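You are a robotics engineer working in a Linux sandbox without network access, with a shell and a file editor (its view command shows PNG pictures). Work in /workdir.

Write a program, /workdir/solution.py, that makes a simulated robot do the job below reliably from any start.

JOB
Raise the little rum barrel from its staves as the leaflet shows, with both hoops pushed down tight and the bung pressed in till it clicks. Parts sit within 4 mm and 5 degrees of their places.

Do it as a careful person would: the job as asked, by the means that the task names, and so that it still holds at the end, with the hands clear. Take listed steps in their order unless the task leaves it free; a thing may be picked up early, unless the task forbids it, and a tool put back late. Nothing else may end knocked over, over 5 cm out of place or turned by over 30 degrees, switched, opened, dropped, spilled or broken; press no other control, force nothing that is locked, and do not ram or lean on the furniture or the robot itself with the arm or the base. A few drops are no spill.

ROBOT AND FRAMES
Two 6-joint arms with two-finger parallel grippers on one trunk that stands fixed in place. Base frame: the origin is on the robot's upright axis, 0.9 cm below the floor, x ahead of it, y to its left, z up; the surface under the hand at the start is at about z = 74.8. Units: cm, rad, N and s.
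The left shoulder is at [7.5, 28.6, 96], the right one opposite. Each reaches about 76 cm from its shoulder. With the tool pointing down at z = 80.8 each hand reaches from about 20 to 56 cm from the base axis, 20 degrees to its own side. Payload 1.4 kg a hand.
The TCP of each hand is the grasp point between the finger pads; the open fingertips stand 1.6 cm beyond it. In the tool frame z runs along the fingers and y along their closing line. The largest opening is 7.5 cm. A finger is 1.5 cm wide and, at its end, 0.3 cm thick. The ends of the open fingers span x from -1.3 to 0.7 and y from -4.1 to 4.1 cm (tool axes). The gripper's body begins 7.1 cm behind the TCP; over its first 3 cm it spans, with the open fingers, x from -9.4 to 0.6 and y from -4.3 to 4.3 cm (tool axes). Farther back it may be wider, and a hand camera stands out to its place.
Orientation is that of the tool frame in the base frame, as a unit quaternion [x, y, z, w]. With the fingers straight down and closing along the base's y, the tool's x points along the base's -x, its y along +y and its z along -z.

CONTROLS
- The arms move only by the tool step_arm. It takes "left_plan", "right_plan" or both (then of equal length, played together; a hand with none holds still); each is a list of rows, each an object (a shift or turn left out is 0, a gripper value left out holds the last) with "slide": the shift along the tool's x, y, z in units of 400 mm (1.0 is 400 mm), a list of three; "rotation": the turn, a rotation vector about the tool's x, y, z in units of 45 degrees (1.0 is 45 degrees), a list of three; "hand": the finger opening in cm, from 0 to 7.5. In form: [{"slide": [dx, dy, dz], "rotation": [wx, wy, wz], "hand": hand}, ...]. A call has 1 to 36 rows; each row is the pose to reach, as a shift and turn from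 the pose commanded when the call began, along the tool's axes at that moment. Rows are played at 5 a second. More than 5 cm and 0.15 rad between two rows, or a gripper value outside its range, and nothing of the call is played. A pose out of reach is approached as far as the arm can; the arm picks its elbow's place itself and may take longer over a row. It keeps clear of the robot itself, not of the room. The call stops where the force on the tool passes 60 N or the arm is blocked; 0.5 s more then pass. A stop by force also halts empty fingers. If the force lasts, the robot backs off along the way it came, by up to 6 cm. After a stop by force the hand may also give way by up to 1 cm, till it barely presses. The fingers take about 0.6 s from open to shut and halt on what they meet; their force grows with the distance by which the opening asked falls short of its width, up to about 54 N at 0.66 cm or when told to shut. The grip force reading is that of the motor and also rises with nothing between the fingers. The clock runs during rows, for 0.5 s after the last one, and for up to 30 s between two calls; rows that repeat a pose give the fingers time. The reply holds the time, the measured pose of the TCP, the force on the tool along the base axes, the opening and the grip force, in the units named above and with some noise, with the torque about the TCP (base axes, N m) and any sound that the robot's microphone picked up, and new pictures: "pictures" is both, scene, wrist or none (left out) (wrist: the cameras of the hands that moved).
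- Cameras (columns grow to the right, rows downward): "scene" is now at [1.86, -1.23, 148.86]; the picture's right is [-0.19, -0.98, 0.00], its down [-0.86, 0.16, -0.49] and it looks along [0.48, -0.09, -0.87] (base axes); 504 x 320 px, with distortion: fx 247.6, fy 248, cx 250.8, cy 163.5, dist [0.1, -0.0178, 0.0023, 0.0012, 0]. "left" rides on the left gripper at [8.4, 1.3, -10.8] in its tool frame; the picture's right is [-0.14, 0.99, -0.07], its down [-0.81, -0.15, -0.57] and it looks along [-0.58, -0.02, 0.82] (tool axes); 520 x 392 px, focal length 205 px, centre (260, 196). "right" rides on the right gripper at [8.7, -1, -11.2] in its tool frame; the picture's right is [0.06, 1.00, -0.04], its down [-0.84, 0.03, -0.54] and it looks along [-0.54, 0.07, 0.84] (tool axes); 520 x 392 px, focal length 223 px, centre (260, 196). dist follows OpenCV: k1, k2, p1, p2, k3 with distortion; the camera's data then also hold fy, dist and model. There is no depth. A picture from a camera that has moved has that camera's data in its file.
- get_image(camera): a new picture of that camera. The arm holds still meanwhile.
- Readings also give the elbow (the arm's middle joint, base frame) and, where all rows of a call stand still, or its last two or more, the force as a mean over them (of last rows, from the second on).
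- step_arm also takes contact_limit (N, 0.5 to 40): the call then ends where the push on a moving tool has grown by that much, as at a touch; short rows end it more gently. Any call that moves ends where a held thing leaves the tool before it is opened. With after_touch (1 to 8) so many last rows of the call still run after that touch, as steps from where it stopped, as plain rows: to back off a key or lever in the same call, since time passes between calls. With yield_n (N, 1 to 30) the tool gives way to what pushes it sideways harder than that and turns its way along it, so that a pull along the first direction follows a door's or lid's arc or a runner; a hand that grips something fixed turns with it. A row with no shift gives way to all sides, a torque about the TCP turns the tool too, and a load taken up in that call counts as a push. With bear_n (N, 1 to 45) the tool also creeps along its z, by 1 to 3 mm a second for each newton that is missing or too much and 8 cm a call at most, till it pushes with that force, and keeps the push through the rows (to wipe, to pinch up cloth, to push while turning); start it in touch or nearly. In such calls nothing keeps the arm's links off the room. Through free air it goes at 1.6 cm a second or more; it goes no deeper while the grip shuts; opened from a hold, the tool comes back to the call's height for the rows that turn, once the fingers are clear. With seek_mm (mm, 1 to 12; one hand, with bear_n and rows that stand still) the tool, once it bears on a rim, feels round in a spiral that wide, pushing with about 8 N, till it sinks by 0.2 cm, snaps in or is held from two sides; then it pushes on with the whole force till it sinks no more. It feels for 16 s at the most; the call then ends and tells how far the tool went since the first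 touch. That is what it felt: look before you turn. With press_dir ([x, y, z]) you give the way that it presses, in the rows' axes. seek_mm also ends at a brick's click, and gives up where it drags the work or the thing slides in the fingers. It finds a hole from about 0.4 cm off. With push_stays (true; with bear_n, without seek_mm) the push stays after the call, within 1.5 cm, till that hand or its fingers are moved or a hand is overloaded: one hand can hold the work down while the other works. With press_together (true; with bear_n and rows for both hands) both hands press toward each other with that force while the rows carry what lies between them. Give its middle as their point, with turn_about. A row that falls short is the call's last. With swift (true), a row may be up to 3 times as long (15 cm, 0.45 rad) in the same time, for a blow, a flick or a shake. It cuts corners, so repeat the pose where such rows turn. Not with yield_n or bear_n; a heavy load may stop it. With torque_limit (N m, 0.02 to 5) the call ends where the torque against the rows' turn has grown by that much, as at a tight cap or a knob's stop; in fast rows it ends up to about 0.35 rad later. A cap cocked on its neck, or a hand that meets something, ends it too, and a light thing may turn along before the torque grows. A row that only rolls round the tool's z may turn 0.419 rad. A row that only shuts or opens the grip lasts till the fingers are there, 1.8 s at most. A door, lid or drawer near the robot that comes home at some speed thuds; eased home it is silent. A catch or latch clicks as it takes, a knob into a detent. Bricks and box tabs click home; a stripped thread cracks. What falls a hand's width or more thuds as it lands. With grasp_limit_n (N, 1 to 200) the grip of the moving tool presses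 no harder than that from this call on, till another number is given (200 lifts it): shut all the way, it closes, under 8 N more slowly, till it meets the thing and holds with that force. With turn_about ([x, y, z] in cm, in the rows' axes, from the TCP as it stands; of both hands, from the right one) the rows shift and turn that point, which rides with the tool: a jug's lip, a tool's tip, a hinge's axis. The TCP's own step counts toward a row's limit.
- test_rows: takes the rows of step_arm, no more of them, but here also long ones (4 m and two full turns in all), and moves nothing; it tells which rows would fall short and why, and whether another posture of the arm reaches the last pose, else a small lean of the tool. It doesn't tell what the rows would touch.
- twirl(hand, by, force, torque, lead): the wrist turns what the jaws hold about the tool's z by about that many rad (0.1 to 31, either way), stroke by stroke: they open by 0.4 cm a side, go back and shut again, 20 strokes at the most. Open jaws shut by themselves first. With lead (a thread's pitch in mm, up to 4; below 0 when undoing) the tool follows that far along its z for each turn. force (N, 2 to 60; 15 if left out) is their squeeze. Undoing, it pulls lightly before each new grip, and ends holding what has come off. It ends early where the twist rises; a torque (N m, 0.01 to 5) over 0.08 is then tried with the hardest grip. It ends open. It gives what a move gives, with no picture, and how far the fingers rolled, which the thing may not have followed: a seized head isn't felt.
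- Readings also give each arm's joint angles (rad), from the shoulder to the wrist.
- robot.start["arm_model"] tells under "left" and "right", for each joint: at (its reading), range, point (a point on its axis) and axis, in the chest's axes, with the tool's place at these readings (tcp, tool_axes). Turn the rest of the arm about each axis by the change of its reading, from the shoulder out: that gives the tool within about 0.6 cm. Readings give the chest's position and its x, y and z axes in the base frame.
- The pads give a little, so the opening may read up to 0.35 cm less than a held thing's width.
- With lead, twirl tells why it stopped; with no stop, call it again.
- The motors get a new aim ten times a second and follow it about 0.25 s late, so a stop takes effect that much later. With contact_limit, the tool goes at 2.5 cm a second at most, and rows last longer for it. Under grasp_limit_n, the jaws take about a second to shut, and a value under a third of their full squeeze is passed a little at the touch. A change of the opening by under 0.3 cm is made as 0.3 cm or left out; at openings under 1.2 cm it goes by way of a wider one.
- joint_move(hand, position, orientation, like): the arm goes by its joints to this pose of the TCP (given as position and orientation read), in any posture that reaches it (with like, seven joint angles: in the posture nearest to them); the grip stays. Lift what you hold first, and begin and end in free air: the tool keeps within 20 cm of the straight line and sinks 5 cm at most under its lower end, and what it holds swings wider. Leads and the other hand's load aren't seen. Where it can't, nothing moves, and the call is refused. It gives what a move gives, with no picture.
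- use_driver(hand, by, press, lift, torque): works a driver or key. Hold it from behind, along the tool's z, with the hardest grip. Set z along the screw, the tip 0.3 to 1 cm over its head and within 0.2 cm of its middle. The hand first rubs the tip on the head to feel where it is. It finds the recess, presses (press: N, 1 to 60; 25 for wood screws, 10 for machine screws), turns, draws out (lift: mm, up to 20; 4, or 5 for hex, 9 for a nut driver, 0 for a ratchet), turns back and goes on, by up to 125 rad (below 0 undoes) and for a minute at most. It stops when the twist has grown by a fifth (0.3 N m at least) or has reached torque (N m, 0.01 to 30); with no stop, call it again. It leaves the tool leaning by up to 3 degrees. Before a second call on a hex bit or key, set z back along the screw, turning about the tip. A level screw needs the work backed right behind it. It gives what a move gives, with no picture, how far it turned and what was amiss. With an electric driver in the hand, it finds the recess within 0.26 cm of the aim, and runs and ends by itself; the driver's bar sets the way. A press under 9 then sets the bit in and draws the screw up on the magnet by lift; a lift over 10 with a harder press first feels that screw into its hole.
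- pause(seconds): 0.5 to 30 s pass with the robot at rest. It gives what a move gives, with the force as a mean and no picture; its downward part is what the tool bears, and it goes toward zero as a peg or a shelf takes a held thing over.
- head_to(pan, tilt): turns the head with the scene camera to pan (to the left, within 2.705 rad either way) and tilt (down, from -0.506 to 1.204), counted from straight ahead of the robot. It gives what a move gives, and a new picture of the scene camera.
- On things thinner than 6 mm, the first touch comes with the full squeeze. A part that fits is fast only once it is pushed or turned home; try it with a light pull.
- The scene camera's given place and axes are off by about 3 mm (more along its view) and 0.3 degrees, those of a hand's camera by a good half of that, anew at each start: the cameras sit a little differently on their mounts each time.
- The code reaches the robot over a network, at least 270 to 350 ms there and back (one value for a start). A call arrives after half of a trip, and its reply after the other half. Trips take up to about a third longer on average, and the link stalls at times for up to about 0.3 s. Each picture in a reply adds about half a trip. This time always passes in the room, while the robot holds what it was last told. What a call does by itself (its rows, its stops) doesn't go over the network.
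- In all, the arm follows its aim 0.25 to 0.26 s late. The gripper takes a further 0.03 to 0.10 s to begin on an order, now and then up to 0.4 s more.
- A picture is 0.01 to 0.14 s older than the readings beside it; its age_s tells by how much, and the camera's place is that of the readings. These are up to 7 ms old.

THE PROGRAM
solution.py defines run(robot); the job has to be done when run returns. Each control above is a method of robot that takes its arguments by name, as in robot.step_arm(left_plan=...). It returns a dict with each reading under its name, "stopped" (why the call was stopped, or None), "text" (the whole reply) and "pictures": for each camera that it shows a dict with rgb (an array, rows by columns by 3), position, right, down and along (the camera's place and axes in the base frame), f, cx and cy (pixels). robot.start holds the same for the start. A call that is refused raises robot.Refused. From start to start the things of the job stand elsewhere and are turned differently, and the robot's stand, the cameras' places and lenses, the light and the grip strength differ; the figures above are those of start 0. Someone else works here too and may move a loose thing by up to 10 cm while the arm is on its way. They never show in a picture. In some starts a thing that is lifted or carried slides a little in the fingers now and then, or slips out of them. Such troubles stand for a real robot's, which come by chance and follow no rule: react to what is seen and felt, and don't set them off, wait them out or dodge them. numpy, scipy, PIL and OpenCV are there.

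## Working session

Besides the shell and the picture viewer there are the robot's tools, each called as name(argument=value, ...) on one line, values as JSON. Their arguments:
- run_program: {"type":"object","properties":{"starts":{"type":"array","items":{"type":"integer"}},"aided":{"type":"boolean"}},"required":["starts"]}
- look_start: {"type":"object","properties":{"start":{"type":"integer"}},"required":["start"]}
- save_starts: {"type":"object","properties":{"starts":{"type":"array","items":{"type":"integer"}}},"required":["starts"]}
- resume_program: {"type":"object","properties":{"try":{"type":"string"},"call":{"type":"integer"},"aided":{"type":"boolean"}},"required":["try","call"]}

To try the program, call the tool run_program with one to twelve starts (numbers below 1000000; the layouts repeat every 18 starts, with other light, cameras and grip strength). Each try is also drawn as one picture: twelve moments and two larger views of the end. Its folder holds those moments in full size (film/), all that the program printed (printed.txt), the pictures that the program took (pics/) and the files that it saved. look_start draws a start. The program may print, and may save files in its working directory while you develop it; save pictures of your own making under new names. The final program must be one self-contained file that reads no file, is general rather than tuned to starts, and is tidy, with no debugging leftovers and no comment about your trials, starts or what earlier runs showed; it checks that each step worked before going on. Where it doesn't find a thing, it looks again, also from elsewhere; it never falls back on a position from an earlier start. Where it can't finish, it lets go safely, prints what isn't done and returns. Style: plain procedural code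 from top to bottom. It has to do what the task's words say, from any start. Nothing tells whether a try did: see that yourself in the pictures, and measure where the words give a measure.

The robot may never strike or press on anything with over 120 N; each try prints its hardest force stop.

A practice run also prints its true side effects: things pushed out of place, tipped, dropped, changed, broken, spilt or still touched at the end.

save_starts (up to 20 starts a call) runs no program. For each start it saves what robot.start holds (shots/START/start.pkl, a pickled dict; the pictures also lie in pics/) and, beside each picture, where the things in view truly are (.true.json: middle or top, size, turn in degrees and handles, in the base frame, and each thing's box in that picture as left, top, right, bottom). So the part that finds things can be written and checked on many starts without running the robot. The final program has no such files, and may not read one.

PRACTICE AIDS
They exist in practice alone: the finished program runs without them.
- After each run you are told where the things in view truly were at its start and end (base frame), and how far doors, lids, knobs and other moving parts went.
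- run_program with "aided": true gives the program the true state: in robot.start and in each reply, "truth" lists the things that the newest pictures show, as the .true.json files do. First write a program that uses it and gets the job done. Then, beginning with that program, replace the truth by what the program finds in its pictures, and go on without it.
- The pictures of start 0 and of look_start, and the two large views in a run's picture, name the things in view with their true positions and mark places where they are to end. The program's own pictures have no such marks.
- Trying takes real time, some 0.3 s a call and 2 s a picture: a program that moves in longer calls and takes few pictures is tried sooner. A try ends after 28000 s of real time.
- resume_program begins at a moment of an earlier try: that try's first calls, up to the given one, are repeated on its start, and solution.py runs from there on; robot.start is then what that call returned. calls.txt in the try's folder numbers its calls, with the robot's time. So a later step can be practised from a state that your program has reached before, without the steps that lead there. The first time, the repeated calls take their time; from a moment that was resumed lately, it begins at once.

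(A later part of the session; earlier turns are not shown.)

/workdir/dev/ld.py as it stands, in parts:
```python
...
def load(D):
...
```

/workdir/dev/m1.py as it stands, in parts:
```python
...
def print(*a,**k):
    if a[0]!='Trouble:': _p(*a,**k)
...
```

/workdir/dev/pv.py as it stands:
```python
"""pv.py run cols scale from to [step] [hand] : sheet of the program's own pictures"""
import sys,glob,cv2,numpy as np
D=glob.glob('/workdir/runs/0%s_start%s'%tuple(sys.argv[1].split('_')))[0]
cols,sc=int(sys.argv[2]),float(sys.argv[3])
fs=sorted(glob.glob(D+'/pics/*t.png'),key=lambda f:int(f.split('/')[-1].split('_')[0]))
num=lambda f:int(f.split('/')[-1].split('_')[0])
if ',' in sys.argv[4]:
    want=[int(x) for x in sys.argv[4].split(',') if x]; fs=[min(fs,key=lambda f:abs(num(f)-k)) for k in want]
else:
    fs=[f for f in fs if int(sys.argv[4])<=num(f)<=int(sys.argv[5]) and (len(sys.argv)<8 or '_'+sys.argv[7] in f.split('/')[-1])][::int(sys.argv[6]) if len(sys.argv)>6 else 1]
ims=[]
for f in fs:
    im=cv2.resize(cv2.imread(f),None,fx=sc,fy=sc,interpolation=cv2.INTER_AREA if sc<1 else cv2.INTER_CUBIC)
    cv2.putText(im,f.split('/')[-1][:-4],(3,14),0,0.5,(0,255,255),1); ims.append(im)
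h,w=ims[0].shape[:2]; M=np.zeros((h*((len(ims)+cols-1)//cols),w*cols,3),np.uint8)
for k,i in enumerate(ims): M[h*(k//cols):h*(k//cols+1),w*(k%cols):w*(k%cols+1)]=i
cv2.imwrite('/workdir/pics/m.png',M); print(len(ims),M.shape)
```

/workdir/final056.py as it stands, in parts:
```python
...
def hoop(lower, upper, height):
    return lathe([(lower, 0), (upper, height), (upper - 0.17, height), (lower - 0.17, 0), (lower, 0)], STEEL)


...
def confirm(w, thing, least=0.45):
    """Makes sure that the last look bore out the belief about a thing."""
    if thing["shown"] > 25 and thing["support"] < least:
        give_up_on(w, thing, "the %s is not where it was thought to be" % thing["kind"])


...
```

```bash
cd /workdir && cat dev/ld.py | head -30; cat > dev/tr.py <<'EOF'
"""tr.py run from to [hand]: read fingertip place and tool z at each picture"""
import sys,glob,json,pickle,numpy as np
from scipy.spatial.transform import Rotation as R
run=sys.argv[1]; st=pickle.load(open('/workdir/shots/%s/start.pkl'%run.split('_')[1],'rb'))
def cam(p):
    T=np.eye(4); T[:3,:3]=np.array([p['right'],p['down'],p['along']]).T; T[:3,3]=p['position']; return T
M={}
for h in('left','right'):
    T=np.eye(4); T[:3,:3]=R.from_quat(st[h+'_orientation']).as_matrix(); T[:3,3]=st[h+'_position']; M[h]=np.linalg.inv(cam(st['pictures'][h]))@T
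num=lambda f:int(f.split('/')[-1].split('_')[0]); out=[]
zmax=float(sys.argv[5]) if len(sys.argv)>5 else 999
for f in sorted(glob.glob('/workdir/runs/0%s_start%s/pics/*t.json'%tuple(run.split('_'))),key=num):
    h=f[:-5].split('_')[-1]
    if not int(sys.argv[2])<=num(f)<=int(sys.argv[3]) or len(sys.argv)>4 and h[0] not in sys.argv[4]: continue
    T=cam(json.load(open(f)))@M[h]; p=T[:3,3]+1.6*T[:3,2]
    if p[2]<zmax: out.append('%d%s %.1f,%.1f,%.1f(%.1f,%.1f,%.1f)'%(num(f),h[0],*p,*T[:3,2]))
print(' | '.join(out))
EOF
python dev/tr.py 57_167 900 2010 lr 80
```

```text
import glob,pickle,sys,time,types
for _f in sorted(glob.glob('/workdir/src/*.py'))+['/workdir/dev/hooks.py']: exec(compile(open(_f).read(),_f,'exec'))
np.set_printoptions(precision=2,suppress=True,linewidth=170)
def load(D):
    st,log=pickle.load(open(f'/workdir/runs/{D}/log.pkl','rb'))
    w=new_world(types.SimpleNamespace(start=st)); views=[]; th={}
    for l in log:
        note_readings(w,l['r'])
        if l['r'].get('pictures'):
            views.append(new_view(w,l['h'],l['r']['pictures'][l['h']]))
            for t in l['r']['truth']: th[t['name'],tuple(t['centre'])]=t
    return w,views,list(th.values())
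SS=[0,1,2,5,8,9,11,12,13,14,16,17]
def overlay(w,view,things,sc=3,crop=None,reach=2):
    im=cv2.resize(view['rgb'][...,::-1],None,fx=sc,fy=sc,interpolation=cv2.INTER_CUBIC); F=faces_in_view(w,view,things)
    for t in things:
        m=edge_matches(w,view,F,t,reach)
        if m:
            ok=(m['quality']*(abs(m['offset'])<1)).max(1)>.15
            for p,o in zip(m['spots'],ok): cv2.circle(im,tuple(np.round(((p+.5)*sc-.5)*4).astype(int)),4,(0,255,0) if o else (255,0,255),-1,cv2.LINE_8,2)
    if crop is not None:
        c=pixels(view,apply(inverse(view['T']),crop[0]))*sc; im=cv2.getRectSubPix(im,crop[1],tuple(np.round(c)+.5))
    return im
def sheet(ims,cols,name='/workdir/pics/m.png'):
    h=max(i.shape[0] for i in ims);w_=max(i.shape[1] for i in ims)
    M=np.zeros((h*((len(ims)+cols-1)//cols),w_*cols,3),np.uint8)
    for k,i in enumerate(ims): M[h*(k//cols):h*(k//cols)+i.shape[0],w_*(k%cols):w_*(k%cols)+i.shape[1]]=i
    cv2.imwrite(name,M)
KIND={'barrel foot':'foot','barrel head':'head','barrel bung':'bung'}
def from_truth(w,t):
902r 20.0,-13.8,78.0(-0.4,0.5,-0.8) | 904r 19.2,-12.8,76.4(-0.4,0.5,-0.8) | 906r 19.3,-12.8,76.6(-0.4,0.5,-0.8) | 982r 59.4,-11.1,79.6(0.2,0.5,-0.8) | 984r 59.5,-9.5,76.9(0.2,0.5,-0.8) | 986r 59.7,-8.7,76.1(0.2,0.5,-0.8) | 988r 59.6,-8.5,75.9(0.2,0.5,-0.8) | 1042l 58.4,24.5,79.2(0.3,-0.8,-0.5) | 1044l 58.8,21.6,77.6(0.3,-0.8,-0.5) | 1046l 59.6,21.9,78.3(0.3,-0.8,-0.5) | 1048l 59.6,20.1,77.0(0.3,-0.8,-0.5) | 1050l 59.6,20.0,77.0(0.3,-0.8,-0.5) | 1129l 51.0,26.2,79.3(0.8,-0.2,-0.6) | 1131l 52.3,25.8,78.0(0.8,-0.2,-0.6) | 1133l 52.5,25.9,78.0(0.8,-0.2,-0.6) | 1192r 19.2,-13.8,78.1(-0.4,0.5,-0.8) | 1195r 18.4,-12.7,76.5(-0.4,0.5,-0.8) | 1197r 18.5,-12.6,76.7(-0.4,0.5,-0.8) | 1275r 59.7,-9.6,76.9(0.1,0.1,-1.0) | 1277r 59.8,-9.7,76.1(0.1,0.1,-1.0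) | 1279r 59.7,-9.7,75.8(0.1,0.1,-1.0) | 1335r 19.5,-14.0,78.1(-0.4,0.5,-0.8) | 1337r 18.8,-13.0,76.6(-0.4,0.5,-0.8) | 1339r 19.1,-12.8,76.6(-0.4,0.5,-0.8) | 1415r 59.0,-11.1,79.4(0.1,0.5,-0.8) | 1417r 59.2,-9.6,76.8(0.2,0.5,-0.8) | 1419r 59.3,-8.8,76.1(0.2,0.5,-0.8) | 1421r 59.2,-8.5,76.0(0.1,0.5,-0.8) | 1473r 20.4,-13.8,78.1(-0.2,0.4,-0.9) | 1475r 19.8,-13.1,76.3(-0.2,0.4,-0.9) | 1477r 20.0,-13.2,76.3(-0.2,0.4,-0.9) | 1551r 59.5,-9.7,79.6(0.1,0.1,-1.0) | 1553r 59.7,-9.9,77.0(0.1,0.1,-1.0) | 1555r 59.9,-9.8,76.1(0.1,0.1,-1.0) | 1557r 59.9,-9.8,76.0(0.1,0.1,-1.0) | 1610r 20.4,-14.0,78.1(-0.2,0.4,-0.9) | 1612r 19.9,-13.2,76.2(-0.2,0.4,-0.9) | 1614r 20.1,-13.2,76.3(-0.2,0.4,-0.9) | 1689r 59.1,-11.1,79.5(0.1,0.5,-0.8) | 1691r 59.2,-9.6,76.8(0.2,0.5,-0.8) | 1693r 59.3,-8.9,76.2(0.2,0.5,-0.8) | 1695r 59.2,-8.5,76.0(0.1,0.5,-0.8) | 1749r 22.2,-6.3,79.1(-0.2,-0.5,-0.8) | 1751r 21.6,-7.8,76.6(-0.2,-0.5,-0.8) | 1753r 21.3,-8.7,75.3(-0.2,-0.5,-0.8) | 1755r 21.3,-8.7,75.3(-0.2,-0.5,-0.8) | 1832r 22.1,-5.8,79.4(-0.2,-0.5,-0.8) | 1834r 21.4,-7.5,76.7(-0.2,-0.5,-0.8) | 1836r 21.1,-8.3,75.4(-0.2,-0.5,-0.8) | 1838r 21.0,-8.3,75.4(-0.2,-0.5,-0.8) | 1919r 19.6,-14.5,78.1(-0.2,0.3,-0.9) | 1921r 19.0,-13.9,76.3(-0.3,0.3,-0.9) | 1923r 19.3,-13.8,76.4(-0.2,0.3,-0.9) | 2000r 59.2,-9.8,79.8(0.1,0.1,-1.0) | 2002r 59.6,-9.7,76.6(0.1,0.1,-1.0) | 2004r 59.8,-9.6,75.9(0.1,0.1,-1.0) | 2006r 59.8,-9.7,75.7(0.1,0.1,-1.0)
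```

```bash
cd /workdir && cat src/3_calibration.py | sed -n 1,125p; sed -n 60,150p src/1_geometry.py
```

```text
# ---------------------------------------------------------------- where the arms truly are

LAG = np.array([4, 12, 9, 8, 8, 6]) / 1000        # how far friction keeps each joint short of its command
STIFFNESS = np.array([8000, 8000, 8000, 1000, 1000, 1000])      # of the joints, in N cm per rad
PLAY = np.array([1.5, 2, 2, 3, 3, 3]) / 1000      # spread of each joint about the arm's error model
# The error model's terms, their usual values and their spread: per joint an offset, a gain, sag, backlash under
# gravity, backlash by the way it last moved and its play at this moment; then the turn and shift of the arm's root,
# and those of the camera on its bracket.
USUAL_ERRORS = np.ravel([[0, 7, 0, 0, 0, 0], [0, 4, 1, 2, 0, 0], [0, 3, 3, 12, 20, 0], [0, 0, 0, 2, 1, 0], [-2.7] + [-0.3] * 5,
                         [0] * 6, [0, -16, 0, 0, 0, 0], [0] * 6]) / 1000
ERROR_SPREAD = np.r_[0.01, 0.01, 0.012, 0.05, 0.04, 0.05, [0.003] * 6, [0.005] * 6, [0.002] * 6, 0.001, [0.0005] * 5, PLAY,
                     0.006, 0.008, 0.002, [0.3] * 3, [0.004] * 3, [0.12] * 3]
PLAY_TERMS = np.arange(30, 36)
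ARM_TERMS = {"left": np.arange(0, 48), "right": np.arange(48, 96)}      # places in the world's covariance
SIZE_TERM = 96
HAND_LENGTH = 23.5        # the readings make up for what the wrist's offset does over this length,
MOST_MADE_UP = 0.155      # as far as that takes no more than this of any joint
ROUGH_TABLE = 74.8
AREA = np.array([[8.0, -75.0], [88.0, 75.0]])     # where things are looked for


def read_pose(reply, hand):
    return pose(Rotation.from_quat(reply[hand + "_orientation"]).as_matrix(), reply[hand + "_position"])


def read_camera(picture):
    left, _, right = np.linalg.svd(np.c_[picture["right"], picture["down"], picture["along"]])
    return pose(left @ right, picture["position"])


def new_world(robot):
    """All that the program believes about the arms and the things, with one covariance over all of it."""
    things = [{"kind": kind, "T": None, "terms": SIZE_TERM + 1 + 6 * number + np.arange(6), "seat": None, "sought": 0,
               "missed": [], "ends": 0, "tap": np.zeros(2)} for number, kind in enumerate(KINDS)]
    w = {"robot": robot, "things": things, "size": 1.0, "arms": {}, "grips": {}, "gathered": 0, "clicked": False,
         "dice": np.random.default_rng(0),
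         "doubt": np.diag(np.r_[ERROR_SPREAD, ERROR_SPREAD, 0.008, np.ones(6 * len(things))] ** 2)}
    for hand in HANDS:
        T = read_pose(robot.start, hand)
        w["arms"][hand] = {"command": T, "adrift": True, "read": joints_for(hand, T), "way": np.zeros(6), "held": None,
                           "mount": inverse(T) @ read_camera(robot.start["pictures"][hand]),
                           "errors": USUAL_ERRORS.copy(), "push": np.zeros(3), "trim": np.zeros(3)}
    note_readings(w, robot.start)
    return w


def forget(w, terms, spread, kept=0.0):
    w["doubt"][terms] *= kept
    w["doubt"][:, terms] *= kept
    w["doubt"][terms, terms] += np.square(spread)


def note_readings(w, reply):
    w["clicked"] |= bool(re.search("heard.*(snap|click)", reply["text"]))
    for hand, arm in w["arms"].items():
        if hand + "_opening" in reply:
            q, arm["opening"] = joints_for(hand, read_pose(reply, hand)), max(reply[hand + "_opening"], 0.0)
        elif hand in reply["pictures"]:
            q = joints_for(hand, read_camera(reply["pictures"][hand]) @ inverse(arm["mount"]))
        else:
            continue
        kept = np.exp(-norm(q - arm["read"]) / 0.5 - min(norm(q - arm["read"]) / 0.1, 0.15))
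        forget(w, ARM_TERMS[hand][PLAY_TERMS], PLAY * np.sqrt(1.02 - kept ** 2), kept)
        arm["errors"][PLAY_TERMS] *= kept
        arm["way"] = np.clip(arm["way"] + (q - arm["read"]) / 0.003, -1, 1)
        arm["read"] = q
    carry_along(w)


def carry_along(w):
    for hand, arm in w["arms"].items():
        if arm["held"]:
            arm["held"]["T"] = tool(w, hand) @ arm["grip"]


def root_shift(w, hand):
    errors = w["arms"][hand]["errors"]
    return errors[-9:-6] + HAND_LENGTH * errors[3] * EX


def error_terms(w, hand, q, way):
    """The matrix that gives the joints' errors in this posture from the terms of the error model."""
    T, points, axes = arm_frames(hand, q)
    weights = [(1, 15.0, (points[1] + points[2]) / 2), (2, 10.0, (points[2] + points[3]) / 2),
               (3, 4.5, (points[3] + points[4]) / 2 - 2 * SIDE[hand] * axes[4]),
               (4, 4.0, points[4] + 2 * T[:3, 2]), (5, 6.0, apply(T, [-3.5, 0, -9]))]
    torque = sum((np.arange(6) <= link) * dot(np.cross(centre - points, -weight * EZ), axes)
                 for link, weight, centre in weights) / 100
    rigid = np.linalg.inv(np.r_[axes.T, np.cross(axes, points[0] - points).T])
    rigid[:, 3:] /= max(1, abs(rigid[:, 3:] @ root_shift(w, hand)).max() / MOST_MADE_UP)
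    return np.hstack([np.eye(6) + HAND_LENGTH * rigid * (np.arange(6) == 3), np.diag(q - [0.4, 0.4, 1.4, 1.0, 1.57, 0]),
                      np.diag(torque / [1, 6, 4, 1.5, 1.5, 1]), np.diag(np.tanh(torque / 0.05)), np.diag(way), np.eye(6),
                      rigid, np.zeros((6, 6))])


def joint_errors(w, hand, q, way=None):
    """What has to be added to the joint readings q."""
    arm = w["arms"][hand]
    return error_terms(w, hand, q, arm["way"] if way is None else way) @ arm["errors"]


def joints(w, hand):
    return w["arms"][hand]["read"] + joint_errors(w, hand, w["arms"][hand]["read"])


def tool(w, hand):
    return tool_pose(hand, joints(w, hand))


def mount(w, hand):
    return nudged(w["arms"][hand]["mount"], w["arms"][hand]["errors"][-6:])


def camera_slopes(w, view):
    """How a view's camera pose changes with the arm's error terms, and with its joints."""
    hand = view["hand"]
    T = view["T"] @ inverse(mount(w, hand))
    by_joints = jacobian(hand, joints_for(hand, T), view["T"][:3, 3])
    by_errors = by_joints @ view["terms"]
    by_errors[:, -6:] = np.kron(np.eye(2), T[:3, :3])
    return by_errors, by_joints




def nudged(T, change):
    return pose(cv2.Rodrigues(np.array(change[:3], float))[0] @ T[:3, :3], T[:3, 3] + change[3:])


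def norm(vectors):
    return np.sqrt(np.einsum("...i,...i", vectors, vectors))


def unit(vectors):
    return vectors / np.maximum(norm(vectors), 1e-9)[..., None]


def dot(a, b):
    return np.einsum("...i,...i", a, b)


def grid(*values):
    return [axis.ravel() for axis in np.meshgrid(*values, indexing="ij")]


# ---------------------------------------------------------------- the arms' kinematics

JOINT_LOW = np.array([-1.3, -1.0, 0.45, -1.536, 0.2, -2.059])
JOINT_HIGH = np.array([1.9, 2.059, 2.8, 1.536, 2.94, 2.059])
UPPER_ARM, FOREARM, ELBOW_BEND, WRIST_LINK = 26.4, 25.224, 0.2402, 7.4
TCP_FROM_WRIST = np.array([4.4, 0.0, 16.63])


def arm_root(hand):
    return np.array([6.0, -30.0 * SIDE[hand], 96.0])


def arm_frames(hand, q):
    """For joint angles (..., 6): the tool's pose, a point on each joint's axis, and these axes."""
    side = SIDE[hand]
    q = np.moveaxis(np.asarray(q, float), -1, 0)[..., None]
    out = np.cos(q[0]) * EX + side * np.sin(q[0]) * EY
    across = np.cos(q[0]) * EY - side * np.sin(q[0]) * EX

    def along(angle):
        return np.sin(angle) * out + np.cos(angle) * EZ

    root = arm_root(hand) + 0 * out
    shoulder = root + 2 * out
    elbow = shoulder + UPPER_ARM * along(q[1])
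    knuckle = elbow + FOREARM * along(q[1] + q[2] - ELBOW_BEND)
    link, hinge = along(q[1] + q[2] + q[3]), along(q[1] + q[2] + q[3] + np.pi / 2)
    wrist = knuckle + WRIST_LINK * link
    z = np.sin(q[4]) * link + side * np.cos(q[4]) * across
    level = np.sin(q[4]) * across - side * np.cos(q[4]) * link
    x = np.cos(q[5]) * hinge + side * np.sin(q[5]) * level
    y = np.cos(q[5]) * level - side * np.sin(q[5]) * hinge
    turn = np.stack([x, y, z], -1)
    return (pose(turn, wrist + turn @ TCP_FROM_WRIST), np.stack([root, shoulder, elbow, knuckle, wrist, wrist], -2),
            np.stack([side * EZ + 0 * out, across, across, across, side * hinge, side * z], -2))


def tool_pose(hand, q):
    return arm_frames(hand, q)[0]


def joints_for(hand, T):
    """Joint angles for tool poses. A pose out of reach gets angles outside the joints' ranges."""
    side = SIDE[hand]
    wrist = T[..., :3, 3] - T[..., :3, :3] @ TCP_FROM_WRIST - arm_root(hand)
    out = unit(wrist * [1, 1, 0])
    across = np.cross(EZ, out)
    x, z = T[..., :3, 0], T[..., :3, 2]
    pitch = np.arctan2(dot(z, out), z[..., 2]) % (2 * np.pi)
    far = dot(wrist, out) - 2 - WRIST_LINK * np.sin(pitch)
    high = wrist[..., 2] - WRIST_LINK * np.cos(pitch)
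    stretch = (far ** 2 + high ** 2 - UPPER_ARM ** 2 - FOREARM ** 2) / (2 * UPPER_ARM * FOREARM)
    bend = np.arccos(np.clip(stretch, -1, 1))
    lift = np.arctan2(far, high) - np.arctan2(FOREARM * np.sin(bend), UPPER_ARM + FOREARM * np.cos(bend))
    hinge = np.cos(pitch)[..., None] * out - np.sin(pitch)[..., None] * EZ
    return np.stack([side * np.arctan2(out[..., 1], out[..., 0]), lift, bend + ELBOW_BEND,
                     pitch - lift - bend - ELBOW_BEND, np.arccos(np.clip(side * dot(z, across), -1, 1)),
                     side * np.arctan2(dot(x, np.cross(z, hinge)), dot(x, hinge))], -1)


def joint_room(q):
    """How far the joints are from their stops. The last of the elbow's way counts less, as it adds little reach."""
    elbow = q[..., 2] - JOINT_LOW[2]
    return np.minimum(np.minimum(q - JOINT_LOW, JOINT_HIGH - q).min(-1), elbow * (0.25 + 0.6 * abs(elbow)))


def jacobian(hand, q, point):
    _, points, axes = arm_frames(hand, q)
    return np.r_[axes.T, np.cross(axes, point - points).T]
```

```bash
cd /workdir && python dev/pv.py 57_167 3 0.85 902,904,906,982,984,988,1275,1277,1279
```

```text
9 (999, 1326, 3)
```

View /workdir/pics/m.png

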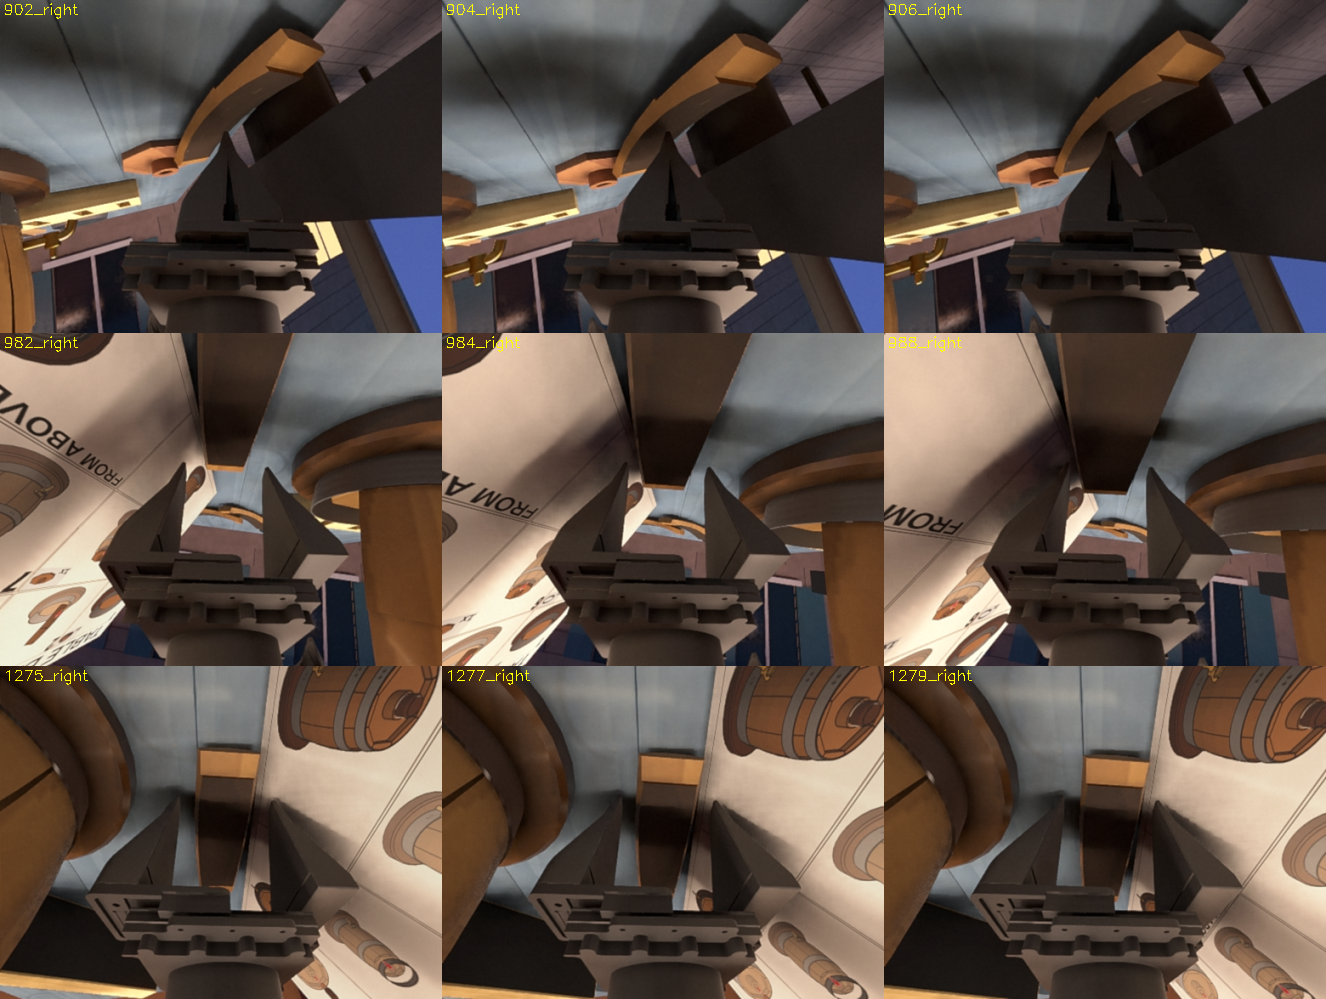

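```bash
cd /workdir
python dev/tr.py 57_169 1000 1700 lr 100 | tr '|' '\n' | awk '{split($2,a,/[,(]/); if ((a[1]-43.3)^2+(a[2]+11.8)^2<100) printf "%s %s,%s,%s | ", $1,a[1],a[2],a[3]}' | cut -c1-3800
```

```text
1004r 39.7,-5.6,95.0 | 1007r 39.7,-5.4,93.9 | 1010r 40.1,-6.2,93.7 | 1013r 40.3,-6.3,93.8 | 1016r 40.3,-6.2,93.8 | 1019r 40.3,-6.5,92.1 | 1022r 40.3,-6.5,92.0 | 1025r 40.3,-6.4,92.2 | 1028r 40.4,-6.7,91.1 | 1032r 40.6,-6.9,90.4 | 1036r 39.1,-8.7,92.8 | 1082r 36.7,-10.3,94.6 | 1085r 36.6,-10.2,93.4 | 1088r 36.4,-10.1,93.4 | 1091r 37.4,-10.4,93.2 | 1094r 37.5,-10.4,91.5 | 1097r 37.7,-10.4,90.5 | 1100r 38.0,-10.5,89.9 | 1104r 38.0,-12.5,92.5 | 1127l 38.0,-15.7,95.8 | 1130l 37.9,-15.6,93.9 | 1133l 38.0,-15.6,93.9 | 1136l 38.5,-15.6,93.9 | 1139l 38.3,-15.7,93.3 | 1142l 38.3,-15.9,93.5 | 1145l 38.2,-15.9,93.1 | 1148l 38.2,-15.9,92.5 | 1152l 37.5,-13.4,94.7 | 1164r 49.2,-14.8,96.0 | 1167r 48.8,-14.4,94.0 | 1170r 48.6,-14.5,94.4 | 1173r 48.3,-14.2,93.5 | 1185r 48.5,-13.7,93.7 | 1195r 37.6,-6.9,94.3 | 1198r 38.1,-7.6,92.5 | 1201r 38.2,-7.9,91.1 | 1204r 38.2,-7.9,91.1 | 1207r 38.3,-7.9,91.3 | 1220r 38.3,-7.0,93.0 | 1229l 50.9,-8.7,99.3 | 1230r 47.8,-17.9,94.3 | 1232l 50.9,-8.7,99.3 | 1233r 47.1,-17.0,92.7 | 1235l 50.9,-8.7,99.3 | 1236r 47.0,-16.5,91.7 | 1238l 50.9,-8.7,99.3 | 1239r 47.0,-16.5,91.7 | 1241l 50.9,-8.7,99.3 | 1242r 46.9,-16.5,91.7 | 1253l 50.9,-8.7,99.3 | 1254r 47.1,-17.4,93.3 | 1264r 38.9,-5.5,93.2 | 1267r 39.5,-6.4,91.2 | 1270r 39.4,-6.3,91.4 | 1273r 39.6,-6.5,90.6 | 1276r 39.8,-6.5,90.7 | 1279r 39.9,-6.4,90.8 | 1292r 39.8,-5.8,93.1 | 1301l 50.9,-8.8,98.3 | 1302r 47.5,-17.8,93.0 | 1304l 50.9,-8.8,98.3 | 1305r 47.0,-16.8,91.5 | 1307l 50.9,-8.8,98.3 | 1308r 47.0,-17.1,91.6 | 1310l 50.9,-8.8,98.3 | 1311r 46.9,-16.9,90.7 | 1313l 50.9,-8.8,98.3 | 1314r 46.9,-16.8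,90.7 | 1316l 50.9,-8.8,98.3 | 1317r 46.8,-16.8,90.7 | 1331l 50.9,-8.8,98.3 | 1332r 47.6,-17.4,93.1 | 1343r 37.8,-6.8,93.2 | 1346r 38.6,-7.5,91.4 | 1349r 38.5,-7.6,90.4 | 1352r 38.6,-7.6,90.4 | 1355r 38.6,-7.6,90.4 | 1369r 38.1,-7.2,92.6 | 1378l 51.4,-8.2,98.5 | 1379r 48.4,-16.7,92.9 | 1381l 51.4,-8.2,98.5 | 1382r 48.3,-15.8,91.6 | 1384l 51.4,-8.2,98.5 | 1385r 48.2,-15.5,90.7 | 1387l 51.4,-8.2,98.5 | 1388r 48.2,-15.5,90.7 | 1390l 51.4,-8.2,98.5 | 1391r 48.2,-15.5,90.8 | 1405l 51.4,-8.2,98.5 | 1406r 48.9,-16.0,93.1 | 1417r 36.6,-8.3,92.9 | 1420r 37.6,-9.0,91.4 | 1423r 37.6,-8.9,90.4 | 1426r 37.6,-9.0,90.4 | 1429r 37.6,-9.0,90.4 | 1443r 36.7,-8.7,92.8 | 1452l 51.2,-8.0,98.5 | 1453r 48.5,-15.8,93.8 | 1455l 51.2,-8.0,98.5 | 1456r 48.1,-15.3,92.1 | 1458l 51.2,-8.0,98.5 | 1459r 48.3,-15.3,91.3 | 1461l 51.2,-8.0,98.5 | 1462r 48.2,-15.3,91.0 | 1464l 51.2,-8.0,98.5 | 1465r 48.1,-15.4,90.6 | 1478l 51.2,-8.0,98.5 | 1479r 48.6,-16.2,93.0 | 1490r 36.6,-8.4,93.0 | 1493r 37.4,-8.7,91.0 | 1496r 37.2,-8.8,91.0 | 1499r 37.6,-8.7,90.5 | 1502r 37.6,-8.8,90.3 | 1505r 37.7,-8.8,90.3 | 1519r 36.9,-8.4,92.5 | 1543r 42.8,-11.0,95.0 | 1546r 43.4,-11.6,94.4 | 1549r 43.3,-11.7,93.6 | 1552r 43.3,-11.5,93.3 | 1555r 42.9,-10.7,93.1 | 1558r 42.9,-10.7,93.0 | 1561r 42.8,-10.5,92.9 | 1564r 42.9,-10.6,93.0 | 1567r 42.9,-10.4,93.0 | 1571r 42.9,-10.5,93.0 | 1574r 43.1,-10.8,93.1 | 1577r 43.2,-10.9,93.2 | 1580r 43.3,-11.1,93.2 | 1583r 43.4,-11.2,93.1 | 1586r 43.4,-11.3,93.0 | 1589r 43.5,-11.3,93.2 | 1594r 42.5,-11.3,96.5 | 1603r 47.2,-13.5,96.7 | 1606r 46.5,-12.9,94.9 | 1609r 46.0,-12.7,93.7 | 1612r 46.2,-12.7,93.7 | 1615r 46.2,-12.7,93.7 | 1625r 46.3,-12.9,97.0 | 1635r 47.3,-13.6,96.5 | 1638r 46.4,-12.9,94.8 | 1641r 46.0,-12.7,93.6 | 1644r 45.9,-12.7,93.7 | 1647r 46.0,-12.7,93.6 | 1657r 46.1,-13.0,97.1 | 1668r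 46.6,-14.4,96.3 | 1671r 46.0,-13.5,94.7 | 1674r 45.5,-13.2,93.6 | 1677r 45.5,-13.4,93.5 | 1680r 45.7,-13.4,93.7 | 1690r 45.6,-13.5,97.0 | 1698r 40.8,-11.2,96.9 | 1700r 42.2,-11.3,94.4 | 
```

```bash
cd /workdir && python dev/tr.py 57_169 300 1000 lr 95 | tr '|' '\n' | awk '{split($2,a,/[,(]/); if ((a[1]-48)^2+(a[2]+8.5)^2<12) printf "%s %s,%s,%s | ", $1,a[1],a[2],a[3]}' | cut -c1-1500;  python dev/cr.py 24 300 4 57_169:43.3,-11.8,84:1103:1128:2 57_169:43.3,-11.8,84:1500:1545:2
```

```text
526l 46.1,-8.5,86.2 | 529l 46.1,-8.5,86.2 | 532l 46.1,-8.5,86.2 | 535l 46.1,-8.5,86.2 | 538l 46.1,-8.5,86.2 | 541l 46.1,-8.5,86.2 | 544l 46.1,-8.5,86.2 | 547l 46.1,-8.5,86.2 | 550l 46.1,-8.5,86.2 | 553l 46.1,-8.5,86.2 | 556l 46.1,-8.5,86.2 | 560l 46.1,-8.5,86.2 | 743r 48.7,-7.9,94.0 | 746r 49.1,-7.8,93.4 | 749r 49.1,-7.7,93.7 | 752r 48.2,-8.0,93.3 | 755r 48.4,-8.1,93.3 | 758r 48.2,-8.3,91.6 | 761r 48.2,-8.3,91.6 | 764r 48.2,-8.3,91.7 | 767r 48.0,-8.1,91.7 | 770r 48.0,-8.3,90.7 | 773r 48.1,-8.5,90.7 | 776r 47.8,-8.4,90.2 | 781r 47.0,-8.8,93.3 | 
7
```

View /workdir/pics/m.png

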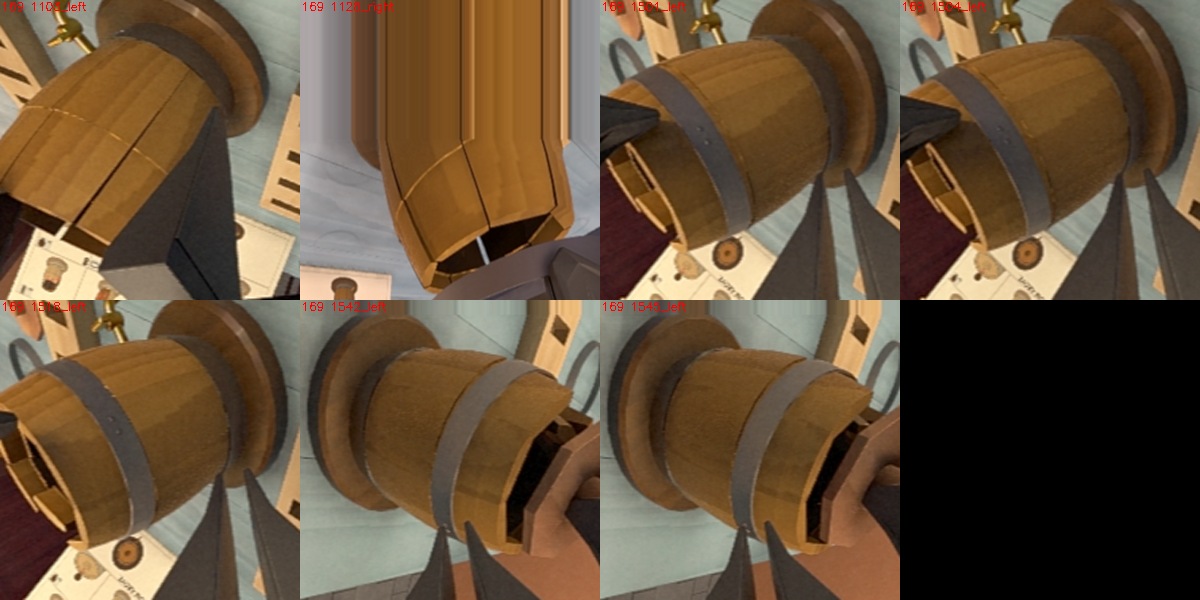

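```bash
cd /workdir; python dev/cr.py 17 250 5 57_169:43.3,-11.8,90:1104:1260:2
```

```text
27
```

View /workdir/pics/m.png

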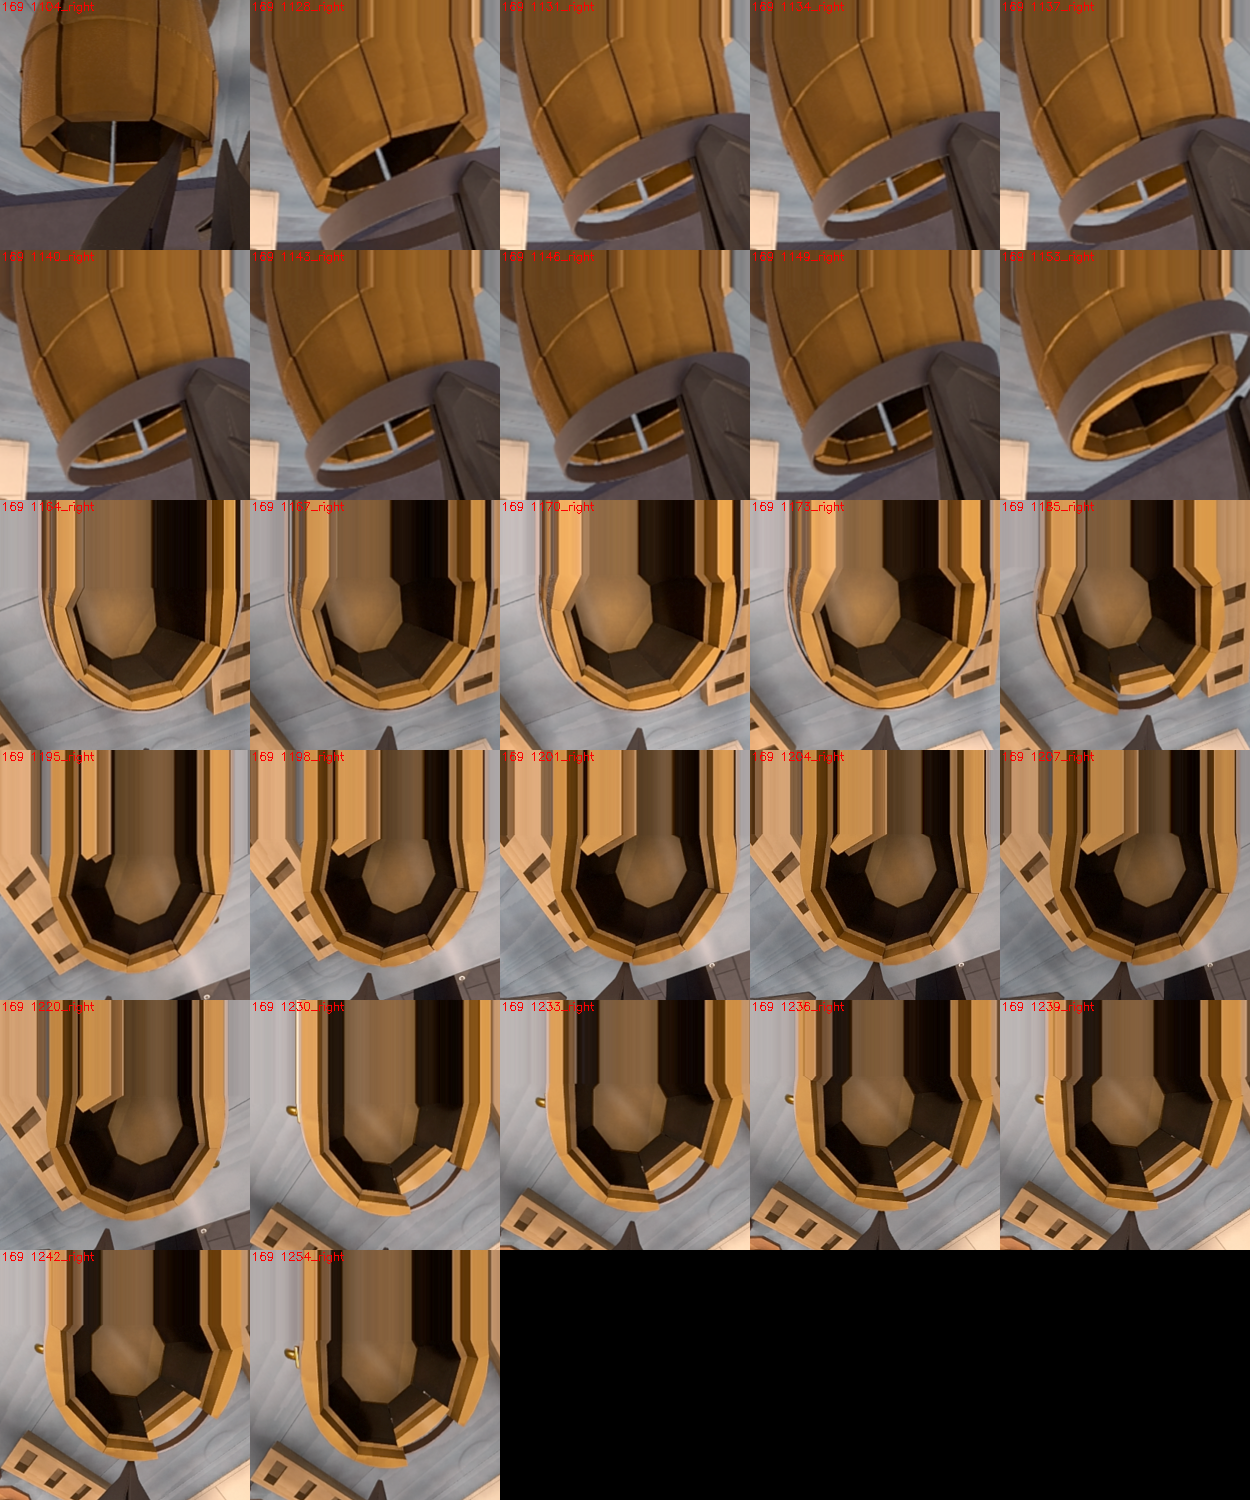

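```bash
cd /workdir; python dev/tr.py 57_161 1150 1560 lr 100 | tr '|' '\n' | awk '{split($2,a,/[,(]/); if ((a[1]-38.1)^2+(a[2]+3.6)^2<90) printf "%s %s,%s,%s | ", $1,a[1],a[2],a[3]}' | cut -c1-2400
```

```text
1155l 41.8,2.9,96.8 | 1158l 41.7,2.8,94.7 | 1161l 41.9,2.9,94.8 | 1164l 42.0,3.0,94.8 | 1167l 42.1,2.9,94.4 | 1170l 41.9,3.0,94.2 | 1174l 42.0,3.0,94.2 | 1177l 41.9,3.0,93.9 | 1180l 41.8,2.9,93.5 | 1184l 40.2,3.3,96.3 | 1193r 38.7,-10.5,96.0 | 1221l 43.1,-3.2,99.9 | 1263l 33.9,-6.0,95.4 | 1265l 34.2,-7.5,93.8 | 1267l 34.3,-7.6,93.8 | 1297l 46.0,-4.1,97.6 | 1300l 46.0,-4.1,97.6 | 1303l 29.3,-5.4,99.9 | 1306l 45.6,1.9,95.0 | 1310l 44.9,-1.2,96.4 | 1322r 41.8,-8.6,99.2 | 1351r 44.9,-9.5,97.4 | 1361l 38.8,3.8,94.0 | 1363l 39.8,3.3,93.3 | 1365l 39.9,3.3,93.3 | 1395l 46.1,-4.1,97.6 | 1398l 45.8,-4.2,97.6 | 1455l 33.7,-6.0,95.4 | 1457l 34.1,-7.4,93.0 | 1459l 33.9,-7.2,92.5 | 1461l 34.2,-8.0,92.0 | 1463l 34.2,-8.2,92.0 | 1495l 45.9,-4.0,97.6 | 1498l 46.0,-4.1,97.7 | 1558l 35.0,2.8,94.3 | 1560l 36.0,2.3,93.7 | 
```

```bash
cd /workdir && python dev/cr.py 20 250 5 57_161:38.1,-3.6,90:1170:1200 57_161:38.1,-3.6,90:1260:1268 57_161:38.1,-3.6,90:1360:1366
```

```text
18
```

View /workdir/pics/m.png

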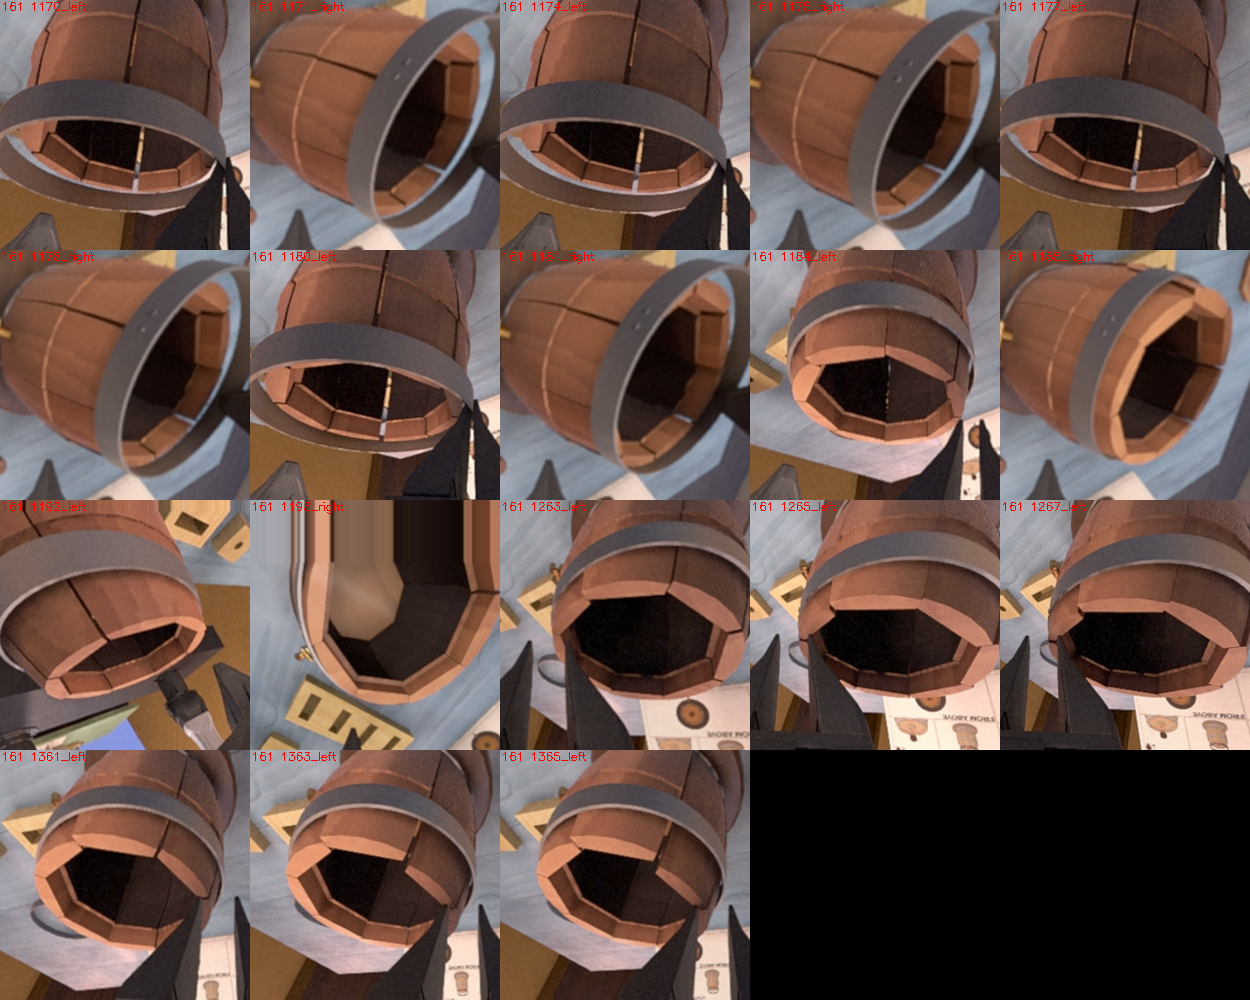

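```bash
cd /workdir
python dev/tr.py 57_165 850 1080 lr 82 | cut -c1-1500; echo;  python dev/tr.py 57_163 1780 2020 lr 101 | tr '|' '\n' | awk '{split($2,a,/[,(]/); if ((a[1]-47.9)^2+(a[2]+2.4)^2<40) printf "%s %s | ", $1,$2}' | cut -c1-1800
```

```text
869l 25.0,12.5,80.1(0.0,-0.3,-1.0) | 871l 24.9,11.7,77.2(0.0,-0.3,-1.0) | 873l 25.1,11.6,77.5(0.0,-0.3,-1.0) | 875l 25.0,11.2,75.5(0.0,-0.3,-1.0) | 878l 25.4,11.3,81.5(0.0,-0.3,-1.0) | 882l 49.8,37.7,78.7(0.4,0.1,-0.9) | 884l 49.9,37.5,76.5(0.3,0.1,-1.0) | 886l 50.0,37.5,75.5(0.3,0.1,-1.0) | 889l 49.1,37.0,78.6(0.3,0.1,-1.0) | 895l 23.5,17.8,79.6(-0.5,0.1,-0.9) | 897l 21.7,18.5,77.0(-0.5,0.1,-0.9) | 899l 22.3,18.5,77.2(-0.5,0.1,-0.9) | 901l 21.0,18.5,75.3(-0.5,0.1,-0.9) | 903l 21.1,18.6,75.3(-0.5,0.1,-0.9)

1786r 49.3,1.4,98.7(0.2,0.4,-0.9) | 1859r 47.0,0.1,101.0(0.2,0.3,-0.9) | 1862r 47.9,-0.6,99.5(0.2,0.3,-0.9) | 1865r 48.2,-0.9,98.5(0.2,0.3,-0.9) | 1868r 48.3,-0.9,98.6(0.2,0.3,-0.9) | 1871r 48.2,-0.9,98.3(0.2,0.3,-0.9) | 1882r 49.5,0.9,99.3(0.2,0.3,-0.9) | 
```

```bash
cd /workdir && python dev/tr.py 57_163 1883 2100 lr 104 | tr '|' '\n' | awk '{split($2,a,/[,(]/); if ((a[1]-47.9)^2+(a[2]+2.4)^2<60 || a[3]<82) printf "%s %s | ", $1,$2}' | cut -c1-1000; echo; python dev/tr.py 57_163 1690 1790 lr 104 | tr '|' '\n' | awk '{split($2,a,/[,(]/); if ((a[1]-47.9)^2+(a[2]+2.4)^2<20 || a[3]<82) printf "%s %s | ", $1,$2}' | cut -c1-1500; python dev/cr.py 13 200 7 57_163:47.9,-2.4,94:1740:1790:2 57_163:47.9,-2.4,94:1858:1890:1;  cp pics/m.png pics/m1.png; python dev/pv.py 57_165 3 0.8 895,899,903; python - <<'EOF'
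import cv2,numpy as np
a=cv2.imread('/workdir/pics/m1.png');b=cv2.imread('/workdir/pics/m.png')
b=np.pad(b,((0,0),(0,a.shape[1]-b.shape[1]),(0,0)));cv2.imwrite('/workdir/pics/m.png',np.r_[a,b])
EOF
```

```text
1915l 46.8,-8.9,101.1(0.4,-0.3,-0.9) | 1932r 52.4,-7.3,99.5(0.4,-0.0,-0.9) | 1950r 44.8,2.9,101.4(0.4,0.2,-0.9) | 1981l 46.8,-8.9,101.0(0.4,-0.3,-0.9) | 2013r 44.8,3.0,101.5(0.4,0.2,-0.9) | 2027l 50.1,4.4,97.7(0.3,-0.0,-1.0) | 2044l 46.8,-8.9,101.0(0.4,-0.3,-0.9) | 2073r 44.8,3.0,101.5(0.4,0.2,-0.9) | 

1690r 24.1,-22.4,79.7(-0.2,-0.5,-0.9) | 1694r 24.1,-22.4,79.7(-0.2,-0.5,-0.9) | 1697r 23.5,-23.9,77.3(-0.2,-0.5,-0.9) | 1700r 23.2,-24.9,75.6(-0.2,-0.5,-0.9) | 1703r 23.4,-24.8,75.6(-0.2,-0.5,-0.9) | 1706r 23.7,-24.7,81.7(-0.2,-0.5,-0.9) | 1710r 23.7,-24.7,81.7(-0.2,-0.5,-0.9) | 1718r 47.8,-2.0,99.4(0.5,-0.2,-0.9) | 1721r 47.8,-2.0,97.3(0.5,-0.2,-0.8) | 1724r 47.7,-2.0,97.2(0.5,-0.2,-0.8) | 1727r 47.9,-1.8,97.4(0.5,-0.2,-0.8) | 1730r 48.0,-2.0,96.2(0.5,-0.2,-0.8) | 1734r 48.1,-2.2,96.5(0.5,-0.2,-0.8) | 1737r 48.1,-2.2,96.5(0.5,-0.2,-0.8) | 1740r 48.1,-2.0,96.2(0.5,-0.2,-0.9) | 1743r 48.1,-2.0,96.1(0.5,-0.2,-0.9) | 1746r 47.8,-1.9,95.7(0.5,-0.2,-0.9) | 1749r 47.7,-1.6,95.4(0.5,-0.2,-0.9) | 1754r 46.2,-0.9,98.4(0.5,-0.2,-0.9) | 1762r 47.1,-0.7,100.8(0.2,0.3,-0.9) | 1765r 47.7,-1.3,99.3(0.2,0.3,-0.9) | 1768r 48.2,-1.4,98.3(0.2,0.3,-0.9) | 1771r 48.2,-1.4,98.3(0.2,0.3,-0.9) | 1774r 48.0,-1.5,97.9(0.2,0.3,-0.9) | 1786r 49.3,1.4,98.7(0.2,0.4,-0.9) | 
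23
3 (314, 1248, 3)
```

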